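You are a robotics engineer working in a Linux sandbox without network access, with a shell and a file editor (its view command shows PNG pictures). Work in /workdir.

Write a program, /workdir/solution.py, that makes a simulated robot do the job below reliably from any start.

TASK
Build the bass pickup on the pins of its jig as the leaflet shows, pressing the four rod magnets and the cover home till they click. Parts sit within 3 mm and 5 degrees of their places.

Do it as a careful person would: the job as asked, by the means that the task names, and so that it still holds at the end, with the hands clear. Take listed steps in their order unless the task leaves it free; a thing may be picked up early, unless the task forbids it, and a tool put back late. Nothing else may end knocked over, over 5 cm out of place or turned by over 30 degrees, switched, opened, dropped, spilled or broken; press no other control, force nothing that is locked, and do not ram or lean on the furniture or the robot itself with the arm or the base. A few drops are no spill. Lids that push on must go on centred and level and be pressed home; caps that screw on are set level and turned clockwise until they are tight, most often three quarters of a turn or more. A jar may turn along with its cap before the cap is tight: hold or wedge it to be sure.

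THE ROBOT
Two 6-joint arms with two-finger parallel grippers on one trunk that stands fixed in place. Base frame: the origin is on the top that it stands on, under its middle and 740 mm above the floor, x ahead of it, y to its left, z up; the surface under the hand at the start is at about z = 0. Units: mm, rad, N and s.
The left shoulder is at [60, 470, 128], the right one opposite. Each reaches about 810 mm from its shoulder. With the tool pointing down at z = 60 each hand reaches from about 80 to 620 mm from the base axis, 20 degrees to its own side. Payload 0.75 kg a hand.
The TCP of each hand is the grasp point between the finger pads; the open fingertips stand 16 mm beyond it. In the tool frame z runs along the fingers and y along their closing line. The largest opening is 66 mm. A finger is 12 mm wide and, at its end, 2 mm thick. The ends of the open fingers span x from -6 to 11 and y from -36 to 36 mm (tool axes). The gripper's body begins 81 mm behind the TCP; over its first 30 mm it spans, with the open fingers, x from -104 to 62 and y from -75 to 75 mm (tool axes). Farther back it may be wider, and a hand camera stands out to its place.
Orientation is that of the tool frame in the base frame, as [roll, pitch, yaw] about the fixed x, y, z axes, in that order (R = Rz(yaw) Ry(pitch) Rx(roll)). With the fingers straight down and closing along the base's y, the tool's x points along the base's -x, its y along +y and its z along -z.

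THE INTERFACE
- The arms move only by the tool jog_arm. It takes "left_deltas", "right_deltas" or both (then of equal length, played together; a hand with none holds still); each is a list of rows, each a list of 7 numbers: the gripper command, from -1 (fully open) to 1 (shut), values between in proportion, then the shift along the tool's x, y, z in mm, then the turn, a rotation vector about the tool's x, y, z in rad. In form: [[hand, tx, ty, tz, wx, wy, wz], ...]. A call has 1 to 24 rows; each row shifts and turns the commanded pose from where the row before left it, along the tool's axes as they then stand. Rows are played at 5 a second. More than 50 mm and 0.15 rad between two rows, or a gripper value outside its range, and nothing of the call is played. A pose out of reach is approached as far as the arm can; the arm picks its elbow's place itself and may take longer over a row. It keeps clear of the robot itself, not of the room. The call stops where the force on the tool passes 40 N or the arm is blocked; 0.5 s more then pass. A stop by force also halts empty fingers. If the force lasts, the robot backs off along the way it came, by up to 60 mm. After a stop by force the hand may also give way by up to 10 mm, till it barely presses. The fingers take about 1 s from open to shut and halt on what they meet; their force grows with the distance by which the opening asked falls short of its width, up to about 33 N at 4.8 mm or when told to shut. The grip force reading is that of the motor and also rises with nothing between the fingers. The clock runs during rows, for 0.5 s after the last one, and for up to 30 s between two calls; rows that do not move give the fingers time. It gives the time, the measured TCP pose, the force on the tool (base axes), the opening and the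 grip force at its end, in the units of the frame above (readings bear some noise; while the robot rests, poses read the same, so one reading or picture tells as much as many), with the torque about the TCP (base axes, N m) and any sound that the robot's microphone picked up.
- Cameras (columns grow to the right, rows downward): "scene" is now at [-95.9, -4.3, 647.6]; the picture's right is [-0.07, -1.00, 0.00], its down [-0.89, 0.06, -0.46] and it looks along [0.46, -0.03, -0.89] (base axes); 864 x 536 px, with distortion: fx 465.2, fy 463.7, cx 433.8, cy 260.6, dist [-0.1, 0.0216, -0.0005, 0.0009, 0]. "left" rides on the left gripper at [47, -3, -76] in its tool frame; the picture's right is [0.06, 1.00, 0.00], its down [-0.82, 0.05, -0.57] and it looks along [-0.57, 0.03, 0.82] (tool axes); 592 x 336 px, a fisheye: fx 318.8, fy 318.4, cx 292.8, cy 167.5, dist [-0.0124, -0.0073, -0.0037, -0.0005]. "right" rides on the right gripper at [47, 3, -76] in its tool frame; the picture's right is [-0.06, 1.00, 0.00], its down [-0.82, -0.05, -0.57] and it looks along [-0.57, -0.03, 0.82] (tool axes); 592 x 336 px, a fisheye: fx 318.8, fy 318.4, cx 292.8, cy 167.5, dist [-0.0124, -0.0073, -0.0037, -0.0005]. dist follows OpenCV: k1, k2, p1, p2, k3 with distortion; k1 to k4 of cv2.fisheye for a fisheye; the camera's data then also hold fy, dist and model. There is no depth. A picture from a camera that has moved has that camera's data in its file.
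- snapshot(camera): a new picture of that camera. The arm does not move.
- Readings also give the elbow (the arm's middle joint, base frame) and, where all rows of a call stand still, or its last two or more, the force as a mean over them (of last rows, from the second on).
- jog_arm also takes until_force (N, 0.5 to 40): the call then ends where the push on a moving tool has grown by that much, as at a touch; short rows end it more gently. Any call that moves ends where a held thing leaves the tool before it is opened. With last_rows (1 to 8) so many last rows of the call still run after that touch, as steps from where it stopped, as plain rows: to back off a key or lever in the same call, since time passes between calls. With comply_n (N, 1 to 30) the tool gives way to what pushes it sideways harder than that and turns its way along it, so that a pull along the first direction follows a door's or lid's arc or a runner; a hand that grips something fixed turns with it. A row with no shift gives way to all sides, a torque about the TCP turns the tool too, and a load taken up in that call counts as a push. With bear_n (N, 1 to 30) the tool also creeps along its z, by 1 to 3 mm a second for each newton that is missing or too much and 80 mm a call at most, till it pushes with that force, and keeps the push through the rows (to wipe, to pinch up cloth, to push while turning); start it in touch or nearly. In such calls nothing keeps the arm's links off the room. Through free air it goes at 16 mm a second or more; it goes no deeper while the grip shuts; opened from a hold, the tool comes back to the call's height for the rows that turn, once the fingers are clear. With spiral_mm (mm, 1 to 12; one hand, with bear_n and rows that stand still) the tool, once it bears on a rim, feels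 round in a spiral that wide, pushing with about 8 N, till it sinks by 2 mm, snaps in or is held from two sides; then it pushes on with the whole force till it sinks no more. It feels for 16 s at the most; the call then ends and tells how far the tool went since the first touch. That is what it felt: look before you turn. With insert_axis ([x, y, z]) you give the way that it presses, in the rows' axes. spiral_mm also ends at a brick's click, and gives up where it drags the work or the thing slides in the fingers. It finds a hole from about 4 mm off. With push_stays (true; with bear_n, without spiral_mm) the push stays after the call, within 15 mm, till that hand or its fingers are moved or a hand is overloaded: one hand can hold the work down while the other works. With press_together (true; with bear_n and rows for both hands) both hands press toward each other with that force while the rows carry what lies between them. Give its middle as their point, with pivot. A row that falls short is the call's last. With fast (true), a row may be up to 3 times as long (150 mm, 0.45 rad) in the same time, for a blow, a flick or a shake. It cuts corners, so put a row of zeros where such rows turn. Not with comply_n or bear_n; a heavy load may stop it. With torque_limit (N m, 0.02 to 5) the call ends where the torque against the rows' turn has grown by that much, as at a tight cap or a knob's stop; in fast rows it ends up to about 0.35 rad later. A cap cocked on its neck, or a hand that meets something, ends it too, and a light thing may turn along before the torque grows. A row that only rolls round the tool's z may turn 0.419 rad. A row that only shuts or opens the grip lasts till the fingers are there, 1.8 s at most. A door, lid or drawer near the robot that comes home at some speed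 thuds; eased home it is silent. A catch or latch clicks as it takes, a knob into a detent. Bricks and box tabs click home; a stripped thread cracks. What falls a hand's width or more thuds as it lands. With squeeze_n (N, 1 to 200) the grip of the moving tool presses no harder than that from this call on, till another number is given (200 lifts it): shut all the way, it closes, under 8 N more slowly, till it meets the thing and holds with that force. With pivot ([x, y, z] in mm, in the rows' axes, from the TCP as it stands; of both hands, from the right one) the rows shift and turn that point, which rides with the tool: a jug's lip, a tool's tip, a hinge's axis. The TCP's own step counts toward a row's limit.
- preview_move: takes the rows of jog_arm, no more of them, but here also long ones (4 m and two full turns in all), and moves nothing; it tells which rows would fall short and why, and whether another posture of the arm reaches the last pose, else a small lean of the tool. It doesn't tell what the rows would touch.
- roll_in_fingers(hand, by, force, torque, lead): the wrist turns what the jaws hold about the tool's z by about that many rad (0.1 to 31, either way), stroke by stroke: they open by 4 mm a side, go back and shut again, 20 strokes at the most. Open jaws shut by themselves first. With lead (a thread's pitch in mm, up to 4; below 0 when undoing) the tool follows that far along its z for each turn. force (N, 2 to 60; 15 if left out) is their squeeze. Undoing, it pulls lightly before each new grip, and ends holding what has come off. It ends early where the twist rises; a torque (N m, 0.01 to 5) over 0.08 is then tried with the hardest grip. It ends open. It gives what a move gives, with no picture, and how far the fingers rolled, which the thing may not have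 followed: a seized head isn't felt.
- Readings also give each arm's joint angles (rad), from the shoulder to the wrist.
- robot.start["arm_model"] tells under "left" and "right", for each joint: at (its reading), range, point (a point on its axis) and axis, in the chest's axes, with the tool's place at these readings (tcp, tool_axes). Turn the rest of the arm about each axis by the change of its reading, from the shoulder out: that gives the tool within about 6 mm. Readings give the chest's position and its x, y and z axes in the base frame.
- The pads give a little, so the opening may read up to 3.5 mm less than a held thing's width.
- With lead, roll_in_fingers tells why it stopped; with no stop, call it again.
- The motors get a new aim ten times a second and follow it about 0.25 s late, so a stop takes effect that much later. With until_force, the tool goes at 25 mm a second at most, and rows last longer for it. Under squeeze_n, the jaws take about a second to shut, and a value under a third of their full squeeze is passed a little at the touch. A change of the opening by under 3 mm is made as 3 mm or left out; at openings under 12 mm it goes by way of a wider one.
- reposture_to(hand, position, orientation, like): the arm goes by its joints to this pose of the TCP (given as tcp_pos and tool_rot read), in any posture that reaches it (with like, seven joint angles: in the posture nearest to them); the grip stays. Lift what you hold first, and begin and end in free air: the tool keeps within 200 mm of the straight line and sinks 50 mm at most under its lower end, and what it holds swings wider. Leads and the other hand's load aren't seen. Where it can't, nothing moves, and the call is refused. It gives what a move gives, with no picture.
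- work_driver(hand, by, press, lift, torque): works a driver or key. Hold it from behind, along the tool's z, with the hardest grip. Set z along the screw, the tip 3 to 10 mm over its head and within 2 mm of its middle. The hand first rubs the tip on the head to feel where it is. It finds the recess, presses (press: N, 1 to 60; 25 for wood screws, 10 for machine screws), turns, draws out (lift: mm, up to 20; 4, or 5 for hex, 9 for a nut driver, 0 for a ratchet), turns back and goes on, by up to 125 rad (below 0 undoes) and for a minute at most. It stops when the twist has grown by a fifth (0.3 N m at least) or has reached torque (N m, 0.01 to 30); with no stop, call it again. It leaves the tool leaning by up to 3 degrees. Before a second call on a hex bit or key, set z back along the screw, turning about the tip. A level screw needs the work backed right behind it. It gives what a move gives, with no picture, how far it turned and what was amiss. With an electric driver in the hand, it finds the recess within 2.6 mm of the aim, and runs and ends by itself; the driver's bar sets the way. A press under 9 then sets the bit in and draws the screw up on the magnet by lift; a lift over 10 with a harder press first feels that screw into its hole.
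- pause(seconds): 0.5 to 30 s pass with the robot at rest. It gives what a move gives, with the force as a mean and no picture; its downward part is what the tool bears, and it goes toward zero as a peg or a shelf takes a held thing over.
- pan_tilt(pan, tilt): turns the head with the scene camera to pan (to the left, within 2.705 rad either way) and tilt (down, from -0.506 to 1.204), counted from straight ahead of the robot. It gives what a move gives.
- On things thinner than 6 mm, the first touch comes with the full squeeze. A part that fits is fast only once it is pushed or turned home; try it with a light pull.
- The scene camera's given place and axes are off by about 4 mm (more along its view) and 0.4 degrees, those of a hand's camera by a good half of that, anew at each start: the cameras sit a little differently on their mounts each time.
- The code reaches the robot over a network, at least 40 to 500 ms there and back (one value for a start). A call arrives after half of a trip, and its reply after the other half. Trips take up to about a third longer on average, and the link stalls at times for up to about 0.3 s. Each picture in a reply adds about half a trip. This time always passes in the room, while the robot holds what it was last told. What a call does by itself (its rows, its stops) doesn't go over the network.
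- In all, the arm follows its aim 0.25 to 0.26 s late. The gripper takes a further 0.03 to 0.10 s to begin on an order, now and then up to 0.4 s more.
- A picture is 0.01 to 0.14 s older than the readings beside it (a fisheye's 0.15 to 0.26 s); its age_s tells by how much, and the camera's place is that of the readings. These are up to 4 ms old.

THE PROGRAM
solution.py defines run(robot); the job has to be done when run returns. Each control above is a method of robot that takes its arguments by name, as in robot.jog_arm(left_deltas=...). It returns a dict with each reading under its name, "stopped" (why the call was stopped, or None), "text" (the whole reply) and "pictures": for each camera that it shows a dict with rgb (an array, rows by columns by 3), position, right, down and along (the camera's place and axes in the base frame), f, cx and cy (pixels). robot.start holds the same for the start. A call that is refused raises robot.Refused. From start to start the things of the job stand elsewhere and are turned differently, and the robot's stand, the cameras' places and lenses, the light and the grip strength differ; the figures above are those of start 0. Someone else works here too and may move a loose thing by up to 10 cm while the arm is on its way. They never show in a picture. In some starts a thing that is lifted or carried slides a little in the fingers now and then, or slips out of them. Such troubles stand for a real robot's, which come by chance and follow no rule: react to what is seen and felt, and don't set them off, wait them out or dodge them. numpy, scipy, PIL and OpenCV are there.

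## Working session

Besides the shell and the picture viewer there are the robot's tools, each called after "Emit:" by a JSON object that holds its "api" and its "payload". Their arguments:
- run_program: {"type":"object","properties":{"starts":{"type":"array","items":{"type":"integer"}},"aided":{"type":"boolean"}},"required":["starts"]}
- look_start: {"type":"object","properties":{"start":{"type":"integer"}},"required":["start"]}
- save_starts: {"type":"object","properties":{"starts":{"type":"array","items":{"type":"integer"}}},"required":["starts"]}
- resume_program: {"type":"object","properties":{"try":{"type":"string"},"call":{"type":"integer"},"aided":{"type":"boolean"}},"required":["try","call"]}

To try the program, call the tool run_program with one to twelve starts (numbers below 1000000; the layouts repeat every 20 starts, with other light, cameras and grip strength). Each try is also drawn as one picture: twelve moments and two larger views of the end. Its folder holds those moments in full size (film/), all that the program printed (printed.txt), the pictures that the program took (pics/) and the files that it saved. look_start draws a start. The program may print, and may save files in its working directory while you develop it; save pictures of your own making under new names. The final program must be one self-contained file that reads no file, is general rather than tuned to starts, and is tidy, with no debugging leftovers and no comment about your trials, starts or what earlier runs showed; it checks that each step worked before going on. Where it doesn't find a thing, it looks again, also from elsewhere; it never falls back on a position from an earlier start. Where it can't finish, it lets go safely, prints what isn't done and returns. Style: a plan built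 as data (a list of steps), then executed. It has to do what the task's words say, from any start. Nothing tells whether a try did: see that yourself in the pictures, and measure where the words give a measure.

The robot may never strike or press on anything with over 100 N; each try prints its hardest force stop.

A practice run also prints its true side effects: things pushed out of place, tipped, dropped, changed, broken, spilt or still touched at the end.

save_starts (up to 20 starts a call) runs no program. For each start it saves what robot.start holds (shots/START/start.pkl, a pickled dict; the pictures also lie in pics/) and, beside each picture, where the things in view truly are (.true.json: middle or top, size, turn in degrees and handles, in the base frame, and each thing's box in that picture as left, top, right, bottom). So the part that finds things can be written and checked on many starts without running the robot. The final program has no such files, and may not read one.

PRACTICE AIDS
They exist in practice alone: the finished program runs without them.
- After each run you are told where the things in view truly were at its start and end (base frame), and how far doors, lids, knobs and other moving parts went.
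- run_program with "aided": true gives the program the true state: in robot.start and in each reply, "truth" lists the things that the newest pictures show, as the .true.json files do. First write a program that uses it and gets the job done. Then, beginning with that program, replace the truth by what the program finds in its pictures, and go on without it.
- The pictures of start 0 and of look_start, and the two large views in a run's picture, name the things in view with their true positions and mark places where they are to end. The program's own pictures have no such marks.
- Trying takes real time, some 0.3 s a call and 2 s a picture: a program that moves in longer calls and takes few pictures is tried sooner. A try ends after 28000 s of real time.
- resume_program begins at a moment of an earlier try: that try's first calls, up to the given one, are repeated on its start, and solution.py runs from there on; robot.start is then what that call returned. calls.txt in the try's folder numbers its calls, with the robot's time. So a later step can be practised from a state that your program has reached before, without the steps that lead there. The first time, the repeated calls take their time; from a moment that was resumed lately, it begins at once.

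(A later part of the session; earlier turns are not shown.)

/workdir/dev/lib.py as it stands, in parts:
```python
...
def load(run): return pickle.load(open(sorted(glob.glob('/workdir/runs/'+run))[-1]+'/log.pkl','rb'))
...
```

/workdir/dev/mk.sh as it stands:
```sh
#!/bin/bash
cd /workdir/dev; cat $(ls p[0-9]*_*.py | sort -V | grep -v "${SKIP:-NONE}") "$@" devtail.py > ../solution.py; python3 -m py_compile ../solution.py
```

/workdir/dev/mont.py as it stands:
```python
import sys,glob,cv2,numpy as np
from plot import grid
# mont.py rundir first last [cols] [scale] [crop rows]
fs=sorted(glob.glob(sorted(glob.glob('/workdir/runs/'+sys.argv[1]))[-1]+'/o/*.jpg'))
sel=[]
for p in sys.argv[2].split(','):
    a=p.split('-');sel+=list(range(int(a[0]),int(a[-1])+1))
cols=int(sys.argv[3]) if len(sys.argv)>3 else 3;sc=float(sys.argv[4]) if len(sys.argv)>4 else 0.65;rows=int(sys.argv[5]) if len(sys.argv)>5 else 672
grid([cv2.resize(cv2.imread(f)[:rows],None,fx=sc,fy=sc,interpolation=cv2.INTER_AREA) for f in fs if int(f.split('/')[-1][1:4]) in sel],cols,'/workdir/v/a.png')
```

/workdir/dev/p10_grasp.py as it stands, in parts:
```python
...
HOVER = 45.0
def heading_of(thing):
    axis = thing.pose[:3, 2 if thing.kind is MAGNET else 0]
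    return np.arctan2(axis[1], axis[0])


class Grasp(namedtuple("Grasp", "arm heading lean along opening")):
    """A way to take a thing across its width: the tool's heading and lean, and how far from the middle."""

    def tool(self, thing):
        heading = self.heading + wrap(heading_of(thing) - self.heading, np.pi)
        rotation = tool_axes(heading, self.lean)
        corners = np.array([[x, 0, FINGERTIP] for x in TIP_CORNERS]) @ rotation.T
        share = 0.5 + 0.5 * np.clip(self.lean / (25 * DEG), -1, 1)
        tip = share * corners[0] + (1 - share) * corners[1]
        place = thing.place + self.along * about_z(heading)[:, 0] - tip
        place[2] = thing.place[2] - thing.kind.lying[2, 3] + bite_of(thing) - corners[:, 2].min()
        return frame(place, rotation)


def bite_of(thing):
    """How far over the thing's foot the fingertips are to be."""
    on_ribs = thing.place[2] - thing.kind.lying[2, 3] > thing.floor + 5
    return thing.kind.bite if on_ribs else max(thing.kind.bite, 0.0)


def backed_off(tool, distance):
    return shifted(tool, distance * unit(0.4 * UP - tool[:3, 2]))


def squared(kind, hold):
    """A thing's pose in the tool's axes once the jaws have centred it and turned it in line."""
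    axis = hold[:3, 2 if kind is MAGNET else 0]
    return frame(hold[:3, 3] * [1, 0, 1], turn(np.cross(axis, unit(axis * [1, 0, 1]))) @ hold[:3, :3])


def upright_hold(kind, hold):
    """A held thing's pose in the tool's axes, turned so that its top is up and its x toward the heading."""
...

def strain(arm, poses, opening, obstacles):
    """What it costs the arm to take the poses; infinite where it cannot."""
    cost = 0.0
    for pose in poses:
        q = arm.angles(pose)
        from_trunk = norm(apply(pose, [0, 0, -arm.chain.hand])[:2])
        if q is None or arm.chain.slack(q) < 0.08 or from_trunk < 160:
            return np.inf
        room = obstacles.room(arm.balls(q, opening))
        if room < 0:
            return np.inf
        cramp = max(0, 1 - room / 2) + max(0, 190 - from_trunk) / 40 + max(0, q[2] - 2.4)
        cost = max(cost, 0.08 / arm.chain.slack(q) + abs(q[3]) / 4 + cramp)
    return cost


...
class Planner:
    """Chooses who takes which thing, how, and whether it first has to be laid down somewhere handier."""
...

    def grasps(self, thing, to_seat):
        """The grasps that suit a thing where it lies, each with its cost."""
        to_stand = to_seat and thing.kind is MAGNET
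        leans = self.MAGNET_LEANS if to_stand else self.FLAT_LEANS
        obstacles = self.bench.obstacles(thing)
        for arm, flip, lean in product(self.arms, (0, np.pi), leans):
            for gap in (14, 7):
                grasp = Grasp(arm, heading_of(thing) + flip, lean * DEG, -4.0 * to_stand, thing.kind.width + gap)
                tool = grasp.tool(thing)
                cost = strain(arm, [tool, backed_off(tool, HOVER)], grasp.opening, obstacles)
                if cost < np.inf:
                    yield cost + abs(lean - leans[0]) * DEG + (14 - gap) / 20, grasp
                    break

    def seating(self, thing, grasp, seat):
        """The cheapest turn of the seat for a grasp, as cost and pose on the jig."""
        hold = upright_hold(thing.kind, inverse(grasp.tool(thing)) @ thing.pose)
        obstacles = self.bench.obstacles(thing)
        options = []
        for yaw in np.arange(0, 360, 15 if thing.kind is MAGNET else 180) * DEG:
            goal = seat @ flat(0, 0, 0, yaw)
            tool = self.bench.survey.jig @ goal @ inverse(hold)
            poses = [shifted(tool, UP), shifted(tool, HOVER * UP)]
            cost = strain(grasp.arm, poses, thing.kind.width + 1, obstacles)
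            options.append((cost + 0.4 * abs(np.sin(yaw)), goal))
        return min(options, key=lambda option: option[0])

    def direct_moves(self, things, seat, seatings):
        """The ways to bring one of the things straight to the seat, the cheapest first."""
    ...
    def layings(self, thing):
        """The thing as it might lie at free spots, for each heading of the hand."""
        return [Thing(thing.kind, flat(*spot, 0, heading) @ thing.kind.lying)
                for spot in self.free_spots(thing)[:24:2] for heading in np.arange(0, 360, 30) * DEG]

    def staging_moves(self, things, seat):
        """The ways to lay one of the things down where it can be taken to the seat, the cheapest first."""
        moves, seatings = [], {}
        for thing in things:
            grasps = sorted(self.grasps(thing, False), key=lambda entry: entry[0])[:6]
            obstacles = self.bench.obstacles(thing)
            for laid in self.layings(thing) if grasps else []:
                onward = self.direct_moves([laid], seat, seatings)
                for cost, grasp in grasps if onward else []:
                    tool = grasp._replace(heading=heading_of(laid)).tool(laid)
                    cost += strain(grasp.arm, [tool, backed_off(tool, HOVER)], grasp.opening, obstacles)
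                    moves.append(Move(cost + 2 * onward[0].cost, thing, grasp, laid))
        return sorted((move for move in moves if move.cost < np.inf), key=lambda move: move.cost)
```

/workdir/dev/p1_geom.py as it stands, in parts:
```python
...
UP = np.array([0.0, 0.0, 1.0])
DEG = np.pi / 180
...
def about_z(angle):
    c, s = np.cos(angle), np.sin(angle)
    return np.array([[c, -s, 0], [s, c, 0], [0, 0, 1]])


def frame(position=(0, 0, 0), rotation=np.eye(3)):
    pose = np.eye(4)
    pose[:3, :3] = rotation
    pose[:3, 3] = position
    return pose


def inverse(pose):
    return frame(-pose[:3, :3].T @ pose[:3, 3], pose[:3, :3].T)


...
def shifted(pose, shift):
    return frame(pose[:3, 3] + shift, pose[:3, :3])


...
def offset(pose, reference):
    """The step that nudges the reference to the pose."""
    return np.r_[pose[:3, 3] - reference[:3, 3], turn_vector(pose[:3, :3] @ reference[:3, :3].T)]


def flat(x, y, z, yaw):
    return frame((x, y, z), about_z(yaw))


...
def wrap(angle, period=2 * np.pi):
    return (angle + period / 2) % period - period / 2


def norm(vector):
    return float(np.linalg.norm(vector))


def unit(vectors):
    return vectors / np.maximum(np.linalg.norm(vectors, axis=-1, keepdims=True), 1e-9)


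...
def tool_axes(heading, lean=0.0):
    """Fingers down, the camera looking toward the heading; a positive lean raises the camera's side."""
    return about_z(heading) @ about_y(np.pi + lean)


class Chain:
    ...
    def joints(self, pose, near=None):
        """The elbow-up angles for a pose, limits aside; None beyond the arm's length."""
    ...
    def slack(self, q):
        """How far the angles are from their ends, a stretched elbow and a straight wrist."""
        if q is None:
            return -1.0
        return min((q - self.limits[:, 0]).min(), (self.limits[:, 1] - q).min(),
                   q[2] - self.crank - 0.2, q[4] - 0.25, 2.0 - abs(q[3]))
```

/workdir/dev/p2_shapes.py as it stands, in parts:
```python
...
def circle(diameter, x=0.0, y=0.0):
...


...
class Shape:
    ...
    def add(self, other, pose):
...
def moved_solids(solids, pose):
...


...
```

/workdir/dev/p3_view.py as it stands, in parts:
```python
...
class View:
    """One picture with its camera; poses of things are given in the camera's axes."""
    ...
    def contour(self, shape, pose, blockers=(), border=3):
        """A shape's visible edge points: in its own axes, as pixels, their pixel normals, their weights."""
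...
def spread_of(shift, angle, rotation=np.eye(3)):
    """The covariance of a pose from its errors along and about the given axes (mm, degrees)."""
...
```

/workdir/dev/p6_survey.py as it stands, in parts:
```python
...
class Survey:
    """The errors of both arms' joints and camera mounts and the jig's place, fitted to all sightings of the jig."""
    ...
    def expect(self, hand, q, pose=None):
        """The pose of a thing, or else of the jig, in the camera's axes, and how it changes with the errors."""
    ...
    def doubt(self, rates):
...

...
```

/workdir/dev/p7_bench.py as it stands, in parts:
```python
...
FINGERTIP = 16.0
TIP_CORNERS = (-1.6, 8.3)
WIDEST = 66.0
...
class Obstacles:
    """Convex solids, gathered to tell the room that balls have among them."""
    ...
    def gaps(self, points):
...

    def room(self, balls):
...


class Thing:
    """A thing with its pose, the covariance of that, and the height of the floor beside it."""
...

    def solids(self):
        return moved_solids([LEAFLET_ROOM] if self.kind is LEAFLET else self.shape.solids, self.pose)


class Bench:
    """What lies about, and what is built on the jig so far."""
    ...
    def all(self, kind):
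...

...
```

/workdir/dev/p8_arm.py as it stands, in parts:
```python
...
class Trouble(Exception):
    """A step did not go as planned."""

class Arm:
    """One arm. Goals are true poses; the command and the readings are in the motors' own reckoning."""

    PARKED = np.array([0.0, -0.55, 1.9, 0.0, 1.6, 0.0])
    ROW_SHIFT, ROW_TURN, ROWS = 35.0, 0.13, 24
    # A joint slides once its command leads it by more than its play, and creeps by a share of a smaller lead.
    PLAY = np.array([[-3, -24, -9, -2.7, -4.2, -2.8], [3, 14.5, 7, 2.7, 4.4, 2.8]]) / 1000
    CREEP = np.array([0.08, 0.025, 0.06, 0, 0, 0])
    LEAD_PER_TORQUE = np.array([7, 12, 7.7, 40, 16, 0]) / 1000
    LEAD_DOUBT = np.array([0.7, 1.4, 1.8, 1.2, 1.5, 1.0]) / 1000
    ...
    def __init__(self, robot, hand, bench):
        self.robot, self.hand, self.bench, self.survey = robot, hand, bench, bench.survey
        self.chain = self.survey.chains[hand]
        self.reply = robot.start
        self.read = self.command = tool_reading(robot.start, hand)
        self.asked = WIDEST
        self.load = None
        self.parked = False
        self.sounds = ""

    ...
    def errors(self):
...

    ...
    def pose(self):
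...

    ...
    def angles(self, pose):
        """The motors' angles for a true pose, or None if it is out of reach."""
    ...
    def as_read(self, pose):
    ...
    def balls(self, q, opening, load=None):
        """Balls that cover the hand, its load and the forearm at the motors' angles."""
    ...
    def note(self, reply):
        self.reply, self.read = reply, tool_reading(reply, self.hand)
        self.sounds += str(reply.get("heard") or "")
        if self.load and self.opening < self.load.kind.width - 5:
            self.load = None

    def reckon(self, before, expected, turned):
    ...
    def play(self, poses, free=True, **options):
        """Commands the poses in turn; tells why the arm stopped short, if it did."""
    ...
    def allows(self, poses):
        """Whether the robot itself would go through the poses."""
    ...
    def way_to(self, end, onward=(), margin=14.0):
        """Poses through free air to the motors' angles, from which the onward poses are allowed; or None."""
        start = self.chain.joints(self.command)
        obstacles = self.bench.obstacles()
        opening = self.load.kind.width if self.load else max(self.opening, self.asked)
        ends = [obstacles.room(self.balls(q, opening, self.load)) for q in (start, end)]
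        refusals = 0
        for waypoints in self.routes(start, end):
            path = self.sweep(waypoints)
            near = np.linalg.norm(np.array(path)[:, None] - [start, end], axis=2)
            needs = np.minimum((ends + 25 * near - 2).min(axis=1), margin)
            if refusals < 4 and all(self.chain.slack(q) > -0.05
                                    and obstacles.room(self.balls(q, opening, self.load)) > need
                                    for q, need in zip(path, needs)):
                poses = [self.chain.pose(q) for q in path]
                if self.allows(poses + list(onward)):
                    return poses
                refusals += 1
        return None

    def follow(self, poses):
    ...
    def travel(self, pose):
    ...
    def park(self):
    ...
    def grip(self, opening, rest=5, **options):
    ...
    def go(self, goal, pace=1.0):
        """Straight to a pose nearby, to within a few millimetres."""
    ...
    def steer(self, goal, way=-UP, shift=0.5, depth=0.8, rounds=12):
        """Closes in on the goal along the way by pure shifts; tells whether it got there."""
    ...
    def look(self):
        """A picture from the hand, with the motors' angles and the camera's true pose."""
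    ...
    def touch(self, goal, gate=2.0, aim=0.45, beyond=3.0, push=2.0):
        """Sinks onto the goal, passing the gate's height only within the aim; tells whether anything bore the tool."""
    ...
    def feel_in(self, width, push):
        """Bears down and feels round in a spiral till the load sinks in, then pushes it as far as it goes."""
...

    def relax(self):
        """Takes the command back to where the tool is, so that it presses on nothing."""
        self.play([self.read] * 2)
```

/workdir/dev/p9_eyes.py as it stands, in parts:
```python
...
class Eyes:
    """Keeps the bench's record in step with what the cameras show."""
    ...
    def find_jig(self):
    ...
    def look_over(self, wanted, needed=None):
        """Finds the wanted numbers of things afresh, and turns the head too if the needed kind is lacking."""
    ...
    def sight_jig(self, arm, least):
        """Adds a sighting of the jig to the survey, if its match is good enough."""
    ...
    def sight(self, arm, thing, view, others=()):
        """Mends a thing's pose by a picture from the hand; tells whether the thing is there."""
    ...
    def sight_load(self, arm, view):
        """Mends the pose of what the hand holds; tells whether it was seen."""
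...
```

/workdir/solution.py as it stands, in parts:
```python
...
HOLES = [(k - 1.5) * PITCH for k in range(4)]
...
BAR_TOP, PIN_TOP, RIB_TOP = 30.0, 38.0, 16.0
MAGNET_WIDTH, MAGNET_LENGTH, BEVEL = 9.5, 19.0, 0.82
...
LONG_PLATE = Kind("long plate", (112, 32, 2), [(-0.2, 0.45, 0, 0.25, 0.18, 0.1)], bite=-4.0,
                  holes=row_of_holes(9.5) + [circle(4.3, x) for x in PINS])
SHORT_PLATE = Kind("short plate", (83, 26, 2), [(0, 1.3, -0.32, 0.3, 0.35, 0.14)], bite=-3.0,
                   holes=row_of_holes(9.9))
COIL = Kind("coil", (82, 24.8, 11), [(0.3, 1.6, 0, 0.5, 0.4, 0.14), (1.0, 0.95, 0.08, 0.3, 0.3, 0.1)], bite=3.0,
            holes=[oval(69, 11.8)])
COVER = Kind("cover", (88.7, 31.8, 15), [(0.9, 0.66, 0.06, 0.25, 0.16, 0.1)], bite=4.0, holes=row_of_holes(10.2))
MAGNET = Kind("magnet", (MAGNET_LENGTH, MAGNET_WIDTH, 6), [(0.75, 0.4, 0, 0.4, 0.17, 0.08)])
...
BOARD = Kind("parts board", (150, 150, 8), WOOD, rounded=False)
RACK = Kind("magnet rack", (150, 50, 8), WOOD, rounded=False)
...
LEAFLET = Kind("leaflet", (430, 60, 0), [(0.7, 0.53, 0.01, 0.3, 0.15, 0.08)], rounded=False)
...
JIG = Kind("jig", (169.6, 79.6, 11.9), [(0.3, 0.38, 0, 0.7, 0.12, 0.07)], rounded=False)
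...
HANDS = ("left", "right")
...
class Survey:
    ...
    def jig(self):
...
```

View /workdir/v/a.png

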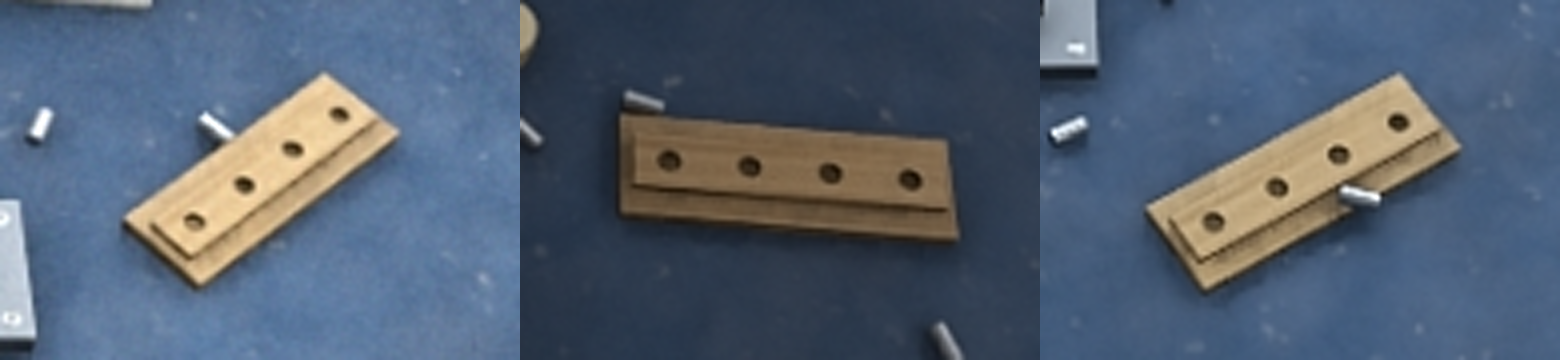

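```bash
cd /workdir/dev; python3 - <<'EOF'
s=open('p10_grasp.py').read()
a=s.index('class Grasp('); b=s.index('def bite_of')
s=s[:a]+'''class Grasp(namedtuple("Grasp", "arm heading lean along gap endwise")):
    """A way to take a thing: the tool's heading and lean, how far from the middle, and the room between the jaws."""

    def span(self, kind):
        return kind.length if self.endwise else kind.width

    def tool(self, thing):
        heading = self.heading + wrap(heading_of(thing) + self.endwise * np.pi / 2 - self.heading, np.pi)
        rotation = tool_axes(heading, self.lean)
        corners = np.array([[x, 0, FINGERTIP] for x in TIP_CORNERS]) @ rotation.T
        share = 0.5 + 0.5 * np.clip(self.lean / (25 * DEG), -1, 1)
        tip = share * corners[0] + (1 - share) * corners[1]
        place = thing.place + self.along * about_z(heading)[:, 0] - tip
        place[2] = thing.place[2] - thing.kind.lying[2, 3] + bite_of(thing) - corners[:, 2].min()
        return frame(place, rotation)

    def cost(self, thing, obstacles):
        tool = self.tool(thing)
        poses = [shifted(tool, 3 * UP), backed_off(tool, HOVER)]
        return strain(self.arm, poses, self.span(thing.kind) + self.gap, obstacles, -1.5) + (14 - self.gap) / 20


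'''+s[b:]
s=s.replace('def strain(arm, poses, opening, obstacles):','def strain(arm, poses, opening, obstacles, least_room=0.0):').replace('        if room < 0:\n','        if room < least_room:\n')
s=s.replace('max(0, 1 - room / 2)','max(0, 1 - room / 2) ** 2')
a=s.index('    def grasps('); b=s.index('    def seating(')
s=s[:a]+'''    def fitted(self, grasp, thing, obstacles, alongs):
        """The cost and the grasp with the opening and the place along the thing that suit its neighbours best."""
        best = np.inf, grasp
        for along, gap in product(alongs, (14, 8, 4)):
            option = grasp._replace(along=along, gap=gap)
            cost = option.cost(thing, obstacles) + abs(along - alongs[0]) / 20
            best = min(best, (cost, option), key=lambda entry: entry[0])
            if grasp.arm.angles(option.tool(thing)) is None or cost < 1:
                break
        return best

    def alongs(self, thing, to_seat):
        return [-4.0] if to_seat and thing.kind is MAGNET else [0.0, -4.0, 4.0]

    def grasps(self, thing, to_seat):
        """The grasps that suit a thing where it lies, each with its cost."""
        leans = self.MAGNET_LEANS if to_seat and thing.kind is MAGNET else self.FLAT_LEANS
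        quarters = range(4) if thing.kind is MAGNET and not to_seat else (0, 2)
        obstacles = self.bench.obstacles(thing)
        for arm, quarter, lean in product(self.arms, quarters, leans):
            grasp = Grasp(arm, heading_of(thing) + quarter * np.pi / 2, lean * DEG, 0.0, 14, quarter % 2)
            cost, grasp = self.fitted(grasp, thing, obstacles, self.alongs(thing, to_seat))
            if cost < np.inf:
                yield cost + abs(lean - leans[0]) * DEG + 0.5 * grasp.endwise, grasp

'''+s[b:]
s=s.replace('poses, thing.kind.width + 1, obstacles)','poses, thing.kind.width + (0 if thing.kind is MAGNET else 6), obstacles)')
s=s.replace('''                    tool = grasp._replace(heading=heading_of(laid)).tool(laid)
                    cost += strain(grasp.arm, [tool, backed_off(tool, HOVER)], grasp.opening, obstacles)
''','''                    cost += grasp.toward(laid).cost(laid, obstacles)
''')
s=s.replace('''    def cost(self, thing, obstacles):''','''    def toward(self, thing):
        """The same hold on the thing as it lies elsewhere."""
        return self._replace(heading=heading_of(thing) + self.endwise * np.pi / 2, gap=14)

    def cost(self, thing, obstacles):''')
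open('p10_grasp.py','w').write(s)
EOF
cat > p11_job.py <<'EOF'


# ---------------------------------------------------------------- the job

class Step(namedtuple("Step", "name kind along height entry push clicks")):
    """A part and its seat on the jig, the height over the seat where it meets its guides, and the push it takes."""

    @property
    def seat(self):
        return flat(self.along, 0, self.height, 0)


PLAN = [
    Step("long plate onto the pins", LONG_PLATE, 0.0, BAR_TOP, 8.0, 5, False),
    *[Step(f"magnet {number} pressed into the long plate", MAGNET, hole, BAR_TOP + MAGNET_LENGTH / 2, 2.0, 8, True)
      for number, hole in enumerate(reversed(HOLES), 1)],
    Step("coil round the magnets", COIL, 0.0, BAR_TOP + 2, 17.0, 4, False),
    Step("short plate onto the magnets", SHORT_PLATE, 0.0, BAR_TOP + 13, 6.0, 5, False),
    Step("cover pressed on", COVER, 0.0, BAR_TOP + 2, 13.0, 22, True),
]


class Builder:
    """Carries out the steps of a plan."""

    ATTEMPTS = 7

    def __init__(self, robot):
        self.survey = Survey(robot.start)
        self.bench = Bench(self.survey)
        self.eyes = Eyes(robot, self.bench)
        self.arms = [Arm(robot, hand, self.bench) for hand in HANDS]
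        self.planner = Planner(self.arms, self.bench)

    def wanted(self, steps):
        kinds = [LEAFLET, BOARD, RACK] + sorted((step.kind for step in steps), key=PARTS.index)
        return {kind: kinds.count(kind) for kind in kinds}

    def prepare(self, steps):
        """Finds the jig and the things, and learns how far off each hand's readings are."""
        for arm in self.arms:
            arm.park()
        self.eyes.find_jig()
        self.eyes.look_over(self.wanted(steps))
        for arm in self.arms:
            self.calibrate(arm)
            arm.park()

    def lookouts(self, arm, room):
        """The motors' angles for views of the jig from all sides, with so much room round the hand."""
        obstacles = self.bench.obstacles()
        for heading, lean in product(range(0, 360, 30), (-35, -15, 0, 20, 42)):
            rotation = tool_axes(heading * DEG, lean * DEG)
            for distance in (86, 106, 126):
                q = arm.angles(frame(self.survey.jig[:3, 3] + 25 * UP - rotation @ [-15, 0, distance], rotation))
                if arm.chain.slack(q) > 0.1 and obstacles.room(arm.balls(q, WIDEST)) > room:
                    yield (heading, lean), q
                    break

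    def calibrate(self, arm):
        """Looks at the jig from where the most is to be learnt, till four looks have fitted."""
        used, good = set(), 0
        for count in range(10):
            here = arm.chain.joints(arm.command)

            def worth(lookout):
                (_, lean), q = lookout
                gain = np.linalg.slogdet(self.survey.doubt(self.survey.expect(arm.hand, q)[1]))[1]
                return (gain if good else -abs(lean) * DEG) - 0.15 * np.abs(q - here).max()
            for name, q in sorted(self.lookouts(arm, 24 if good else 32), key=worth, reverse=True):
                way = name not in used and arm.way_to(q)
                used.add(name)
                if way:
                    arm.follow(way + way[-1:])
                    good += self.eyes.sight_jig(arm, max(0.72 - 0.06 * (count - good), 0.5))
                    break
            if good == 4:
                return
        raise Trouble(f"the {arm.hand} hand does not make out the jig")

    def choose(self, step):
        """The cheapest move toward a step that the robot agrees to, and the way to its start."""
        things = self.bench.all(step.kind)
        if not things:
            raise Trouble(f"no {step.kind.name} is to be seen")
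        for moves in (lambda: self.planner.direct_moves(things, step.seat, {}),
                      lambda: self.planner.staging_moves(things, step.seat)):
            for move in moves()[:12]:
                arm, tool = move.grasp.arm, move.grasp.tool(move.thing)
                end = self.planner.destination(move)
                onward = [arm.as_read(pose) for pose in (shifted(end, HOVER * UP), shifted(end, 3 * UP))]
                way = arm.allows(onward) and arm.way_to(arm.angles(backed_off(tool, HOVER)), [arm.as_read(tool)])
                if way:
                    return move, way
        raise Trouble(f"neither hand can get at the {step.kind.name}")

    def spot(self, arm, thing):
        """Looks at a thing from the hand, and raises Trouble if it is no longer there."""
        view = arm.look()
        if not self.eyes.sight(arm, thing, view, self.bench.solids(thing)):
            self.eyes.misses.append(thing.place)
            self.bench.things.remove(thing)
            raise Trouble(f"the {thing.kind.name} is not where it was")
        return view

    def fetch(self, move, way):
        """Takes the thing and lifts it."""
        thing, grasp, arm = move.thing, move.grasp, move.grasp.arm
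        arm.follow(way)
        view = self.spot(arm, thing)
        for other in self.bench.things:
            if other is not thing and other.kind is not LEAFLET and other.gap(thing.place) < thing.kind.length / 2 + 15:
                self.eyes.sight(arm, other, view, self.bench.solids(other))
        alongs = self.planner.alongs(thing, not isinstance(move.goal, Thing))
        cost, grasp = self.planner.fitted(grasp, thing, self.bench.obstacles(thing), alongs)
        if cost == np.inf:
            raise Trouble(f"the fingers have no room at the {thing.kind.name}")
        span = grasp.span(thing.kind)
        arm.asked = span + grasp.gap
        arm.go(backed_off(grasp.tool(thing), 22))
        self.spot(arm, thing)
        tool = grasp.tool(thing)
        if bite_of(thing) == 0:
            arm.touch(tool, gate=12 if grasp.gap < 14 else 4, aim=0.6 if grasp.gap < 14 else 1.0, beyond=4)
        else:
            arm.steer(tool, unit(tool[:3, 3] - backed_off(tool, 1)[:3, 3]), 0.7, 0.5, 7)
        self.spot(arm, thing)
        miss = offset(arm.pose, grasp.tool(thing))
        if miss[2] > 4 or norm(miss[:2]) > 4:
            raise Trouble(f"the fingers did not get round the {thing.kind.name}")
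        arm.grip(0, 8)
        if not span - 4 < arm.opening < span + 1.5:
            raise Trouble(f"the fingers did not close on the {thing.kind.name}")
        self.bench.things.remove(thing)
        hold = inverse(arm.pose) @ thing.pose
        arm.take(Thing(thing.kind, hold if grasp.endwise else squared(thing.kind, hold)), span)
        arm.go(shifted(arm.pose, 50 * UP), 0.5)
        return grasp

    def lay_down(self, arm, tool):
        """Sets the load on the mat with the tool at about the given pose."""
        arm.travel(shifted(tool, HOVER * UP))
        arm.go(shifted(tool, 14 * UP))
        arm.touch(tool, gate=0, aim=3, beyond=8)
        arm.let_go()

    def aim(self, arm, work, goal):
        """Looks at the load and the jig; gives the tool's pose that has the load at its goal on the jig."""
        view = arm.look()
        if not arm.load or not self.eyes.sight_load(arm, view):
            raise Trouble("the part is not seen in the hand")
        self.eyes.sight(arm, work, view)
        return work.pose @ goal @ inverse(upright_hold(arm.load.kind, arm.load.pose))

    def seat(self, step, arm, goal):
        """Brings the load into its seat, and raises Trouble if it will not go in."""
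        work = self.bench.work()
        if not self.eyes.sight_load(arm, arm.look()):
            raise Trouble("the part is not seen in the hand")
        tool = work.pose @ goal @ inverse(upright_hold(step.kind, arm.load.pose))
        arm.travel(shifted(tool, (step.entry + 32) * UP))
        for attempt in range(5):
            tool = self.aim(arm, work, goal)
            arm.go(shifted(tool, (step.entry + 16) * UP))
            arm.go(shifted(tool, (step.entry + 8) * UP))
            tool = self.aim(arm, work, goal)
            arm.sounds = ""
            arm.touch(tool, gate=step.entry + 2.5)
            if not self.is_home(step, arm, tool):
                arm.feel_in(2 + 0.5 * attempt, step.push)
            if self.is_home(step, arm, self.aim(arm, work, goal)):
                return
            arm.go(shifted(arm.pose, (tool[2, 3] + step.entry + 10 - arm.pose[2, 3]) * UP), 0.3)
        raise Trouble(f"the {step.kind.name} does not go into its seat")

    def is_home(self, step, arm, tool):
        if step.clicks:
            return "snap" in arm.sounds
        miss = offset(arm.pose, tool)
        return miss[2] + norm(miss[3:5]) * step.kind.length / 2 < 4 and norm(miss[:2]) < 2.5

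    def check(self, step, arm, goal):
        """Tells whether the part is seen to lie in its seat."""
        view, work = arm.look(), self.bench.work()
        part = Thing(step.kind, goal, spread_of(1.5, 2))
        self.bench.built.append(part)
        self.eyes.sight(arm, self.bench.work(), view)
        return True

    def attempt(self, step):
        """Moves one thing toward the step; tells whether the step is done."""
        move, way = self.choose(step)
        grasp = self.fetch(move, way)
        if isinstance(move.goal, Thing):
            self.lay_down(grasp.arm, grasp.toward(move.goal).tool(move.goal))
            self.bench.things.append(move.goal)
            return False
        self.seat(step, grasp.arm, move.goal)
        grasp.arm.let_go()
        return self.check(step, grasp.arm, move.goal)

    def clear_hands(self):
        """Lays down what the hands still hold, and parks them."""
        for arm in self.arms:
            if not arm.parked:
                if arm.load:
                    arm.go(shifted(arm.pose, 40 * UP), 0.5)
                    self.lay_down(arm, self.planner.refuge(arm))
                elif arm.pose[2, 3] < 75:
                    arm.let_go()
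                arm.asked = WIDEST
                arm.park()

    def carry_out(self, steps):
        """Does the first of the steps, and raises Trouble if it cannot."""
        step, trouble = steps[0], None
        for _ in range(self.ATTEMPTS):
            try:
                self.clear_hands()
                self.eyes.look_over(self.wanted(steps), step.kind)
                if self.attempt(step):
                    return
            except Trouble as error:
                trouble = error
                print(f"{step.name}: {error}")
        raise Trouble(f"gave up after {self.ATTEMPTS} attempts ({trouble})")


def run(robot):
    builder, steps = Builder(robot), list(PLAN)
    try:
        builder.prepare(steps)
        while steps:
            builder.carry_out(steps)
            print("done:", steps.pop(0).name)
    except Trouble as error:
        print(f"stopped: {error}; not done: {', '.join(step.name for step in steps)}")
    builder.clear_hands()
EOF
python3 - <<'EOF'
def sub(f,a,b):
    s=open(f).read(); assert a in s,(f,a); open(f,'w').write(s.replace(a,b))
sub('p7_bench.py','''    def solids(self):
        return moved_solids([LEAFLET''','''    def gap(self, point):
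        return float(Obstacles(self.solids()).gaps([point])[0])

    def solids(self):
        return moved_solids([LEAFLET''')
sub('p8_arm.py','''        if self.load and self.opening < self.load.kind.width - 5:
            self.load = None
''','''        if self.load and self.opening < self.span - 5:
            self.load = None
''')
sub('p8_arm.py','''        self.load = None
        self.parked = False
''','''        self.load, self.span = None, 0.0
        self.parked = False
''')
sub('p8_arm.py','opening = self.load.kind.width if self.load else','opening = self.span if self.load else')
sub('p8_arm.py','''    def relax(self):
        """Takes the command back to where the tool is, so that it presses on nothing."""
        self.play([self.read] * 2)
''','''    def take(self, load, span):
        self.load, self.span = load, span

    def let_go(self):
        """Stops pressing, opens the fingers a little and draws them back."""
        self.play([self.read] * 2)
        self.load = None
        self.grip(min(self.opening + 11, WIDEST), 6)
        self.go(backed_off(self.pose, 12), 0.3)
        self.asked = WIDEST if self.opening > 30 else self.asked
        self.go(backed_off(self.pose, 33), 0.5)
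''')
sub('p10_grasp.py','''def backed_off(tool, distance):
    return shifted(tool, distance * unit(0.4 * UP - tool[:3, 2]))


''','')
sub('p8_arm.py','''class Arm:
''','''def backed_off(tool, distance):
    return shifted(tool, distance * unit(0.4 * UP - tool[:3, 2]))


class Arm:
''')
s=open('p10_grasp.py').read()
s+='''
    def destination(self, move):
        """The tool's pose at the end of a move."""
        if isinstance(move.goal, Thing):
            return move.grasp.toward(move.goal).tool(move.goal)
        hold = upright_hold(move.thing.kind, inverse(move.grasp.tool(move.thing)) @ move.thing.pose)
        return self.bench.survey.jig @ move.goal @ inverse(hold)

    def refuge(self, arm):
        """A pose of the tool that lays its load on the mat as it was taken up."""
        kind, obstacles = arm.load.kind, self.bench.obstacles()
        hold = upright_hold(kind, arm.load.pose)
        tools = [shifted(laid.pose @ inverse(hold), 3 * UP) for laid in self.layings(arm.load)]
        tool = min(tools, key=lambda tool: strain(arm, [tool, backed_off(tool, HOVER)], arm.span + 14, obstacles))
        return tool
'''
open('p10_grasp.py','w').write(s)
EOF
cat > devtail.py <<'EOF'

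import pickle, time as _time, os
np.set_printoptions(precision=1, suppress=True, linewidth=200)
LOG = []
import builtins, traceback
OUT = open('out.txt', 'w', buffering=1)
REC = [None]
def print(*a, **k): builtins.print(*a, file=OUT, **k)
TAG = ['']
class Recorder:
    def __init__(s, robot): s._r = robot; s.start = robot.start; s.Refused = robot.Refused; s.n = 0; s.truth = None; s.keys = set(robot.start) | {'stopped', 'taken', 'stops so far', 'left_mean force', 'right_mean force'} | {h + " joints allow a turn about the tool's z of" for h in HANDS}
    def __getattr__(s, name):
        def call(**kw):
            r = getattr(s._r, name)(**kw); s.n += 1
            if r.get('truth'): s.truth = r['truth']
            LOG.append(dict(n=s.n, name=name, tag=TAG[0], kw=kw, r={k: v for k, v in r.items() if k != 'pictures'}, pics=r.get('pictures')))
            heard = {k[-12:]: v for k, v in r.items() if k not in s.keys and not k.startswith('stopped in')} if name != 'preview_move' else None
            if heard or r.get('stopped'): print('    #%d' % s.n, str(r.get('stopped') or '').split('hand): ')[-1][:40 if 'sank' not in str(r.get('stopped')) else 7], heard)
            return r
        return call
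_locate = View.locate
_count = [0]
MATCH = [0]
def locate(s, shape, prior, spread, blockers=(), *a, **k):
    fit = _locate(s, shape, prior, spread, blockers, *a, **k); MATCH[0] = fit.match
    if s.fisheye:
        if not hasattr(s, 'im'):
            s.n = REC[0].n; s.k = 0; s.file = 'o%04d_%s.jpg' % (s.n, TAG[0].replace(' ', '_'))
            s.im = cv2.resize(s.rgb[:, 96:496, ::-1].astype(np.uint8), None, fx=2, fy=2, interpolation=cv2.INTER_CUBIC)
        c = [(0, 255, 0), (255, 0, 255), (0, 255, 255), (255, 255, 0)][s.k % 4]
        for p in s.contour(shape, fit.pose, blockers)[1]:
            cv2.circle(s.im, tuple(int(x) for x in ((p - [96, 0] + 0.5) * 2 - 0.5) * 16), 12, c, -1, cv2.LINE_AA, 4)
        cv2.putText(s.im, '%d m%.2f s%.0f' % (s.n, fit.match, fit.support), (4, 18 + 20 * s.k), 0, 0.6, c, 2, cv2.LINE_AA); s.k += 1
        os.makedirs('o', exist_ok=True); cv2.imwrite('o/' + s.file, s.im, [1, 92])
    return fit
View.locate = locate
def dg(step): return step * [1, 1, 1, 1 / DEG, 1 / DEG, 1 / DEG]
def trace(cls, name, after, before=None, tag=None):
    f = getattr(cls, name)
    def g(*a, **k):
        if tag: TAG[0] = tag
        n0 = REC[0].n; b = before(*a, **k) if before else None
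        r = f(*a, **k)
        t = after(r, b, REC[0].n - n0, *a, **k) if after else None
        if t: print(t)
        return r
    setattr(cls, name, g)
CAL = []
trace(Eyes, 'sight_jig', lambda r, b, n, *a: CAL.append('%.2f' % MATCH[0]))
trace(Builder, 'calibrate', lambda r, b, n, s, arm: 'cal %s %s %s' % (arm.hand, ' '.join(CAL), s.survey.errors[12 * HANDS.index(arm.hand):][:12] * np.r_[np.ones(6) / DEG, 1, 1, 1, np.ones(3) / DEG]), lambda *a: CAL.clear(), 'cal')
trace(Builder, 'choose', lambda r, b, n, s, step: '#%d %s %s %s h%.0f l%.0f a%.0f g%d e%d cost %.1f at %s' % (REC[0].n, 'STAGE' if isinstance(r[0].goal, Thing) else 'SEAT', step.kind.name, r[0].grasp.arm.hand, r[0].grasp.heading / DEG % 360, r[0].grasp.lean / DEG, *r[0].grasp[3:], r[0].cost, r[0].thing.place.round()), None, 'plan')
trace(Builder, 'fetch', lambda r, b, n, *a: None, None, 'pick')
trace(Builder, 'seat', None, None, 'seat')
trace(Builder, 'check', None, None, 'check')
trace(Builder, 'lay_down', None, None, 'lay')
trace(Eyes, 'sight', lambda r, b, n, s, arm, t, *a: '  s #%d %s m%.2f %s' % (REC[0].n, t.kind.name[:6], MATCH[0], dg(offset(t.pose, b))[[0, 1, 2, 5]]) if t.kind is not JIG or not r else None, lambda s, arm, t, *a: t.pose)
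LM = [0]
trace(Eyes, 'sight_load', lambda r, b, n, s, arm, v: LM.__setitem__(0, 'm%.2f slid %s' % (MATCH[0], dg(offset(arm.load.pose, b))[[0, 1, 2, 4]])) or (None if r and norm(offset(arm.load.pose, b)[:3]) < 1.5 else '  l #%d %s' % (REC[0].n, LM[0])), lambda s, arm, v: arm.load.pose)
def rel(arm, tool): 
    h = upright_hold(arm.load.kind, arm.load.pose) if arm.load else np.eye(4)
    return dg(offset(inverse(tool @ h) @ arm.pose @ h, np.eye(4)))
trace(Builder, 'aim', lambda r, b, n, s, arm, work, goal: '  a #%d %s %s jig m%.2f %s' % (REC[0].n, rel(arm, r), LM[0], MATCH[0], offset(work.pose, s.survey.jig)[:3]))
trace(Arm, 'touch', lambda r, b, n, arm, goal, **k: '  t %s %d %s F%s' % (r, n, rel(arm, goal), arm.force))
trace(Arm, 'steer', lambda r, b, n, arm, goal, *a: '  t %s %d %s' % (r, n, rel(arm, goal)))
trace(Arm, 'take', lambda r, b, n, arm, load, span: '  g %.1f %s' % (arm.opening, load.place))
_run = run
def run(robot):
    robot = REC[0] = Recorder(robot)
    try: _run(robot)
    except Exception as e: print(traceback.format_exc()); builtins.print('EXC', repr(e))
    finally: pickle.dump(dict(start=robot.start, log=LOG), open('log.pkl', 'wb'))
EOF
sed -i 's/\[1:4\]) in sel/[1:5]) in sel/' mont.py
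timeout 550 python3 t26.py 100 109 112 117 104
```

```text
100 |l+20 0.8 |r-35 1.0 y-150 |r-35 1.1 y-150 |r-35 1.2 y-135 |*r+0 1.8 |l+20 0.8 |l-20 0.8 |r+0 0.5 4s 2s
104 |l+0 0.3 |r-40 0.9 y-165 |l-40 1.2 y135 |r-35 1.8 y-135 |*l-20 2.7 |r+0 0.3 |l+0 0.3 |l+0 0.3 4s 2s
109 |l+20 0.8 |r-40 0.8 y-165 |*r+0 1.8 |*r+0 1.9 |*r+10 2.2 |r+0 0.3 |l-20 0.8 |r+0 0.2 4s 12s
112 |l+0 0.4 |r-40 1.0 y-150 |r-40 1.1 y-150 |l-45 5.0 y135 |*r-10 2.4 |r-20 0.8 |l+0 0.3 |r+0 0.3 4s 2s
117 |l+0 0.3 |r-40 0.9 y180 |r-40 0.9 y-165 |r-35 1.0 y-165 |*r+20 3.4 |l+30 1.2 |l+0 0.3 |r+10 0.6 5s 2s
```

```bash
cd /workdir/dev; python3 - <<'EOF'
def sub(f,a,b):
    s=open(f).read(); assert a in s,(f,a); open(f,'w').write(s.replace(a,b))
sub('p11_job.py','''        for moves in (lambda: self.planner.direct_moves(things, step.seat, {}),
                      lambda: self.planner.staging_moves(things, step.seat)):
            for move in moves()[:12]:
                arm, tool = move.grasp.arm, move.grasp.tool(move.thing)
                end = self.planner.destination(move)
                onward = [arm.as_read(pose) for pose in (shifted(end, HOVER * UP), shifted(end, 3 * UP))]
                way = arm.allows(onward) and arm.way_to(arm.angles(backed_off(tool, HOVER)), [arm.as_read(tool)])
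                if way:
                    return move, way
''','''        for move in self.planner.moves(things, step.seat):
            arm, tool, end = move.grasp.arm, move.grasp.tool(move.thing), self.planner.destination(move)
            onward = [arm.as_read(shifted(end, height * UP)) for height in (HOVER, 3)]
            way = arm.allows(onward) and arm.way_to(arm.angles(backed_off(tool, HOVER)), [arm.as_read(tool)])
            if way:
                return move, way
''')
sub('p10_grasp.py','''    def destination(self, move):''','''    def moves(self, things, seat):
        """The easy direct moves, then those by way of a handier place, then the other direct ones."""
        direct = self.direct_moves(things, seat, {})
        yield from [move for move in direct if move.cost < 2.2][:10]
        yield from self.staging_moves(things, seat)[:24:2]
        yield from [move for move in direct if move.cost >= 2.2][:6]

    def destination(self, move):''')
EOF
./mk.sh
```

```text
(no output)
```

Emit:
{"api": "run_program", "payload": {"starts": [102,106,110,118], "aided": true}}

```text
start 102: the program ran to its end; ended at 431 s after 303 calls; force stops 0; side effects: none; picture: runs/028_start102/film.png
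truly, at the start (base frame, mm): long bobbin plate middle [306.0, 349.0, 17.0], turned -116.0 degrees; copper coil middle [464.0, 75.0, 6.0], turned -161.0 degrees; short bobbin plate middle [378.0, 314.0, 17.0], turned -116.0 degrees; rod magnet middle [173.0, 76.0, 5.0], turned 43.0 degrees; rod magnet middle [197.0, -41.0, 5.0], turned 16.0 degrees; rod magnet middle [209.0, 74.0, 5.0], turned -26.0 degrees; rod magnet middle [283.0, 64.0, 5.0], turned 39.0 degrees; oval pickup cover middle [406.0, -77.0, 8.0], turned 40.0 degrees; ribbed parts board middle [342.0, 332.0, 8.0], turned -116.0 degrees; magnet rack middle [300.0, -140.0, 7.0], turned -90.0 degrees
truly, at the end (base frame, mm): long bobbin plate middle [370.0, 80.0, 31.0], turned -90.0 degrees; copper coil middle [464.0, 75.0, 6.0], turned -161.0 degrees; short bobbin plate middle [378.0, 314.0, 17.0], turned -116.0 degrees; rod magnet middle [370.0, 109.0, 40.0], turned -106.0 degrees; rod magnet middle [370.0, 71.0, 40.0], turned -90.0 degrees; rod magnet middle [209.0, 74.0, 5.0], turned -26.0 degrees; rod magnet middle [370.0, 90.0, 40.0], turned -132.0 degrees; oval pickup cover middle [406.0, -77.0, 8.0], turned 40.0 degrees; ribbed parts board middle [342.0, 332.0, 8.0], turned -116.0 degrees; magnet rack middle [300.0, -140.0, 7.0], turned -90.0 degrees

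start 106: the program ran to its end; ended at 534 s after 409 calls; force stops 0; side effects: none; picture: runs/028_start106/film.png
truly, at the start (base frame, mm): long bobbin plate middle [120.0, 211.0, 17.0], turned -109.0 degrees; copper coil middle [284.0, -224.0, 6.0], turned 166.0 degrees; short bobbin plate middle [196.0, 185.0, 17.0], turned -109.0 degrees; rod magnet middle [136.0, -109.0, 5.0], turned 83.0 degrees; rod magnet middle [311.0, -301.0, 5.0], turned 77.0 degrees; rod magnet middle [310.0, -395.0, 5.0], turned -12.0 degrees; rod magnet middle [205.0, -343.0, 5.0], turned -128.0 degrees; oval pickup cover middle [312.0, -130.0, 8.0], turned 123.0 degrees; leaflet middle [463.0, 50.0, 133.0], turned -90.0 degrees; ribbed parts board middle [158.0, 198.0, 8.0], turned -109.0 degrees; magnet rack middle [150.0, -240.0, 7.0], turned -90.0 degrees
truly, at the end (base frame, mm): long bobbin plate middle [220.0, -20.0, 31.0], turned -90.0 degrees; copper coil middle [284.0, -224.0, 6.0], turned 166.0 degrees; short bobbin plate middle [196.0, 185.0, 17.0], turned -109.0 degrees; rod magnet middle [220.0, 9.0, 40.0], turned -78.0 degrees; rod magnet middle [220.0, -10.0, 40.0], turned -76.0 degrees; rod magnet middle [328.0, -475.0, 5.0], turned -13.0 degrees; rod magnet middle [220.0, -29.0, 40.0], turned -15.0 degrees; oval pickup cover middle [312.0, -130.0, 8.0], turned 123.0 degrees; magnet rack middle [150.0, -240.0, 7.0], turned -90.0 degrees; ribbed parts board middle [158.0, 198.0, 8.0], turned -109.0 degrees

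start 110: the program ran to its end; ended at 362 s after 677 calls; force stops 0; side effects: none; picture: runs/028_start110/film.png
truly, at the start (base frame, mm): long bobbin plate middle [165.0, 255.0, 17.0], turned -53.0 degrees; copper coil middle [151.0, 64.0, 6.0], turned -46.0 degrees; short bobbin plate middle [229.0, 303.0, 17.0], turned -53.0 degrees; rod magnet middle [371.0, -154.0, 5.0], turned -16.0 degrees; rod magnet middle [104.0, -276.0, 5.0], turned -172.0 degrees; rod magnet middle [163.0, -84.0, 5.0], turned 40.0 degrees; rod magnet middle [277.0, -311.0, 5.0], turned 29.0 degrees; oval pickup cover middle [286.0, -128.0, 8.0], turned 91.0 degrees; leaflet middle [529.0, 111.0, 133.0], turned -91.0 degrees; magnet rack middle [200.0, -190.0, 7.0], turned -90.0 degrees; ribbed parts board middle [197.0, 279.0, 8.0], turned -53.0 degrees
truly, at the end (base frame, mm): long bobbin plate middle [270.0, 30.0, 31.0], turned -90.0 degrees; copper coil middle [151.0, 64.0, 6.0], turned -46.0 degrees; short bobbin plate middle [229.0, 303.0, 17.0], turned -53.0 degrees; rod magnet middle [270.0, 21.0, 40.0], turned -72.0 degrees; rod magnet middle [104.0, -276.0, 5.0], turned -172.0 degrees; rod magnet middle [270.0, 40.0, 40.0], turned -75.0 degrees; rod magnet middle [270.0, 59.0, 40.0], turned -16.0 degrees; oval pickup cover middle [286.0, -128.0, 8.0], turned 91.0 degrees; ribbed parts board middle [197.0, 279.0, 8.0], turned -53.0 degrees; magnet rack middle [200.0, -190.0, 7.0], turned -90.0 degrees

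start 118: the program ran to its end; ended at 736 s after 565 calls; force stops 0; side effects: none; picture: runs/028_start118/film.png
truly, at the start (base frame, mm): long bobbin plate middle [231.0, 178.0, 17.0], turned -77.0 degrees; copper coil middle [392.0, -301.0, 6.0], turned 19.0 degrees; short bobbin plate middle [309.0, 195.0, 17.0], turned -77.0 degrees; rod magnet middle [167.0, -288.0, 5.0], turned 17.0 degrees; rod magnet middle [379.0, -204.0, 5.0], turned 147.0 degrees; rod magnet middle [442.0, -249.0, 5.0], turned -87.0 degrees; rod magnet middle [210.0, -76.0, 5.0], turned 118.0 degrees; oval pickup cover middle [254.0, -360.0, 8.0], turned -4.0 degrees; ribbed parts board middle [270.0, 186.0, 8.0], turned -77.0 degrees; magnet rack middle [250.0, -240.0, 7.0], turned -90.0 degrees; leaflet middle [592.0, -9.0, 133.0], turned -89.0 degrees
truly, at the end (base frame, mm): long bobbin plate middle [320.0, -20.0, 31.0], turned 90.0 degrees; short bobbin plate middle [320.0, -19.0, 44.0], turned 90.0 degrees; rod magnet middle [320.0, -48.0, 40.0], turned -61.0 degrees; rod magnet middle [320.0, -10.0, 40.0], turned -90.0 degrees; rod magnet middle [320.0, -29.0, 40.0], turned -90.0 degrees; rod magnet middle [320.0, 9.0, 40.0], turned -118.0 degrees; oval pickup cover middle [320.0, -20.0, 40.0], turned 89.0 degrees; magnet rack middle [250.0, -240.0, 7.0], turned -90.0 degrees; ribbed parts board middle [270.0, 186.0, 8.0], turned -77.0 degrees
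```

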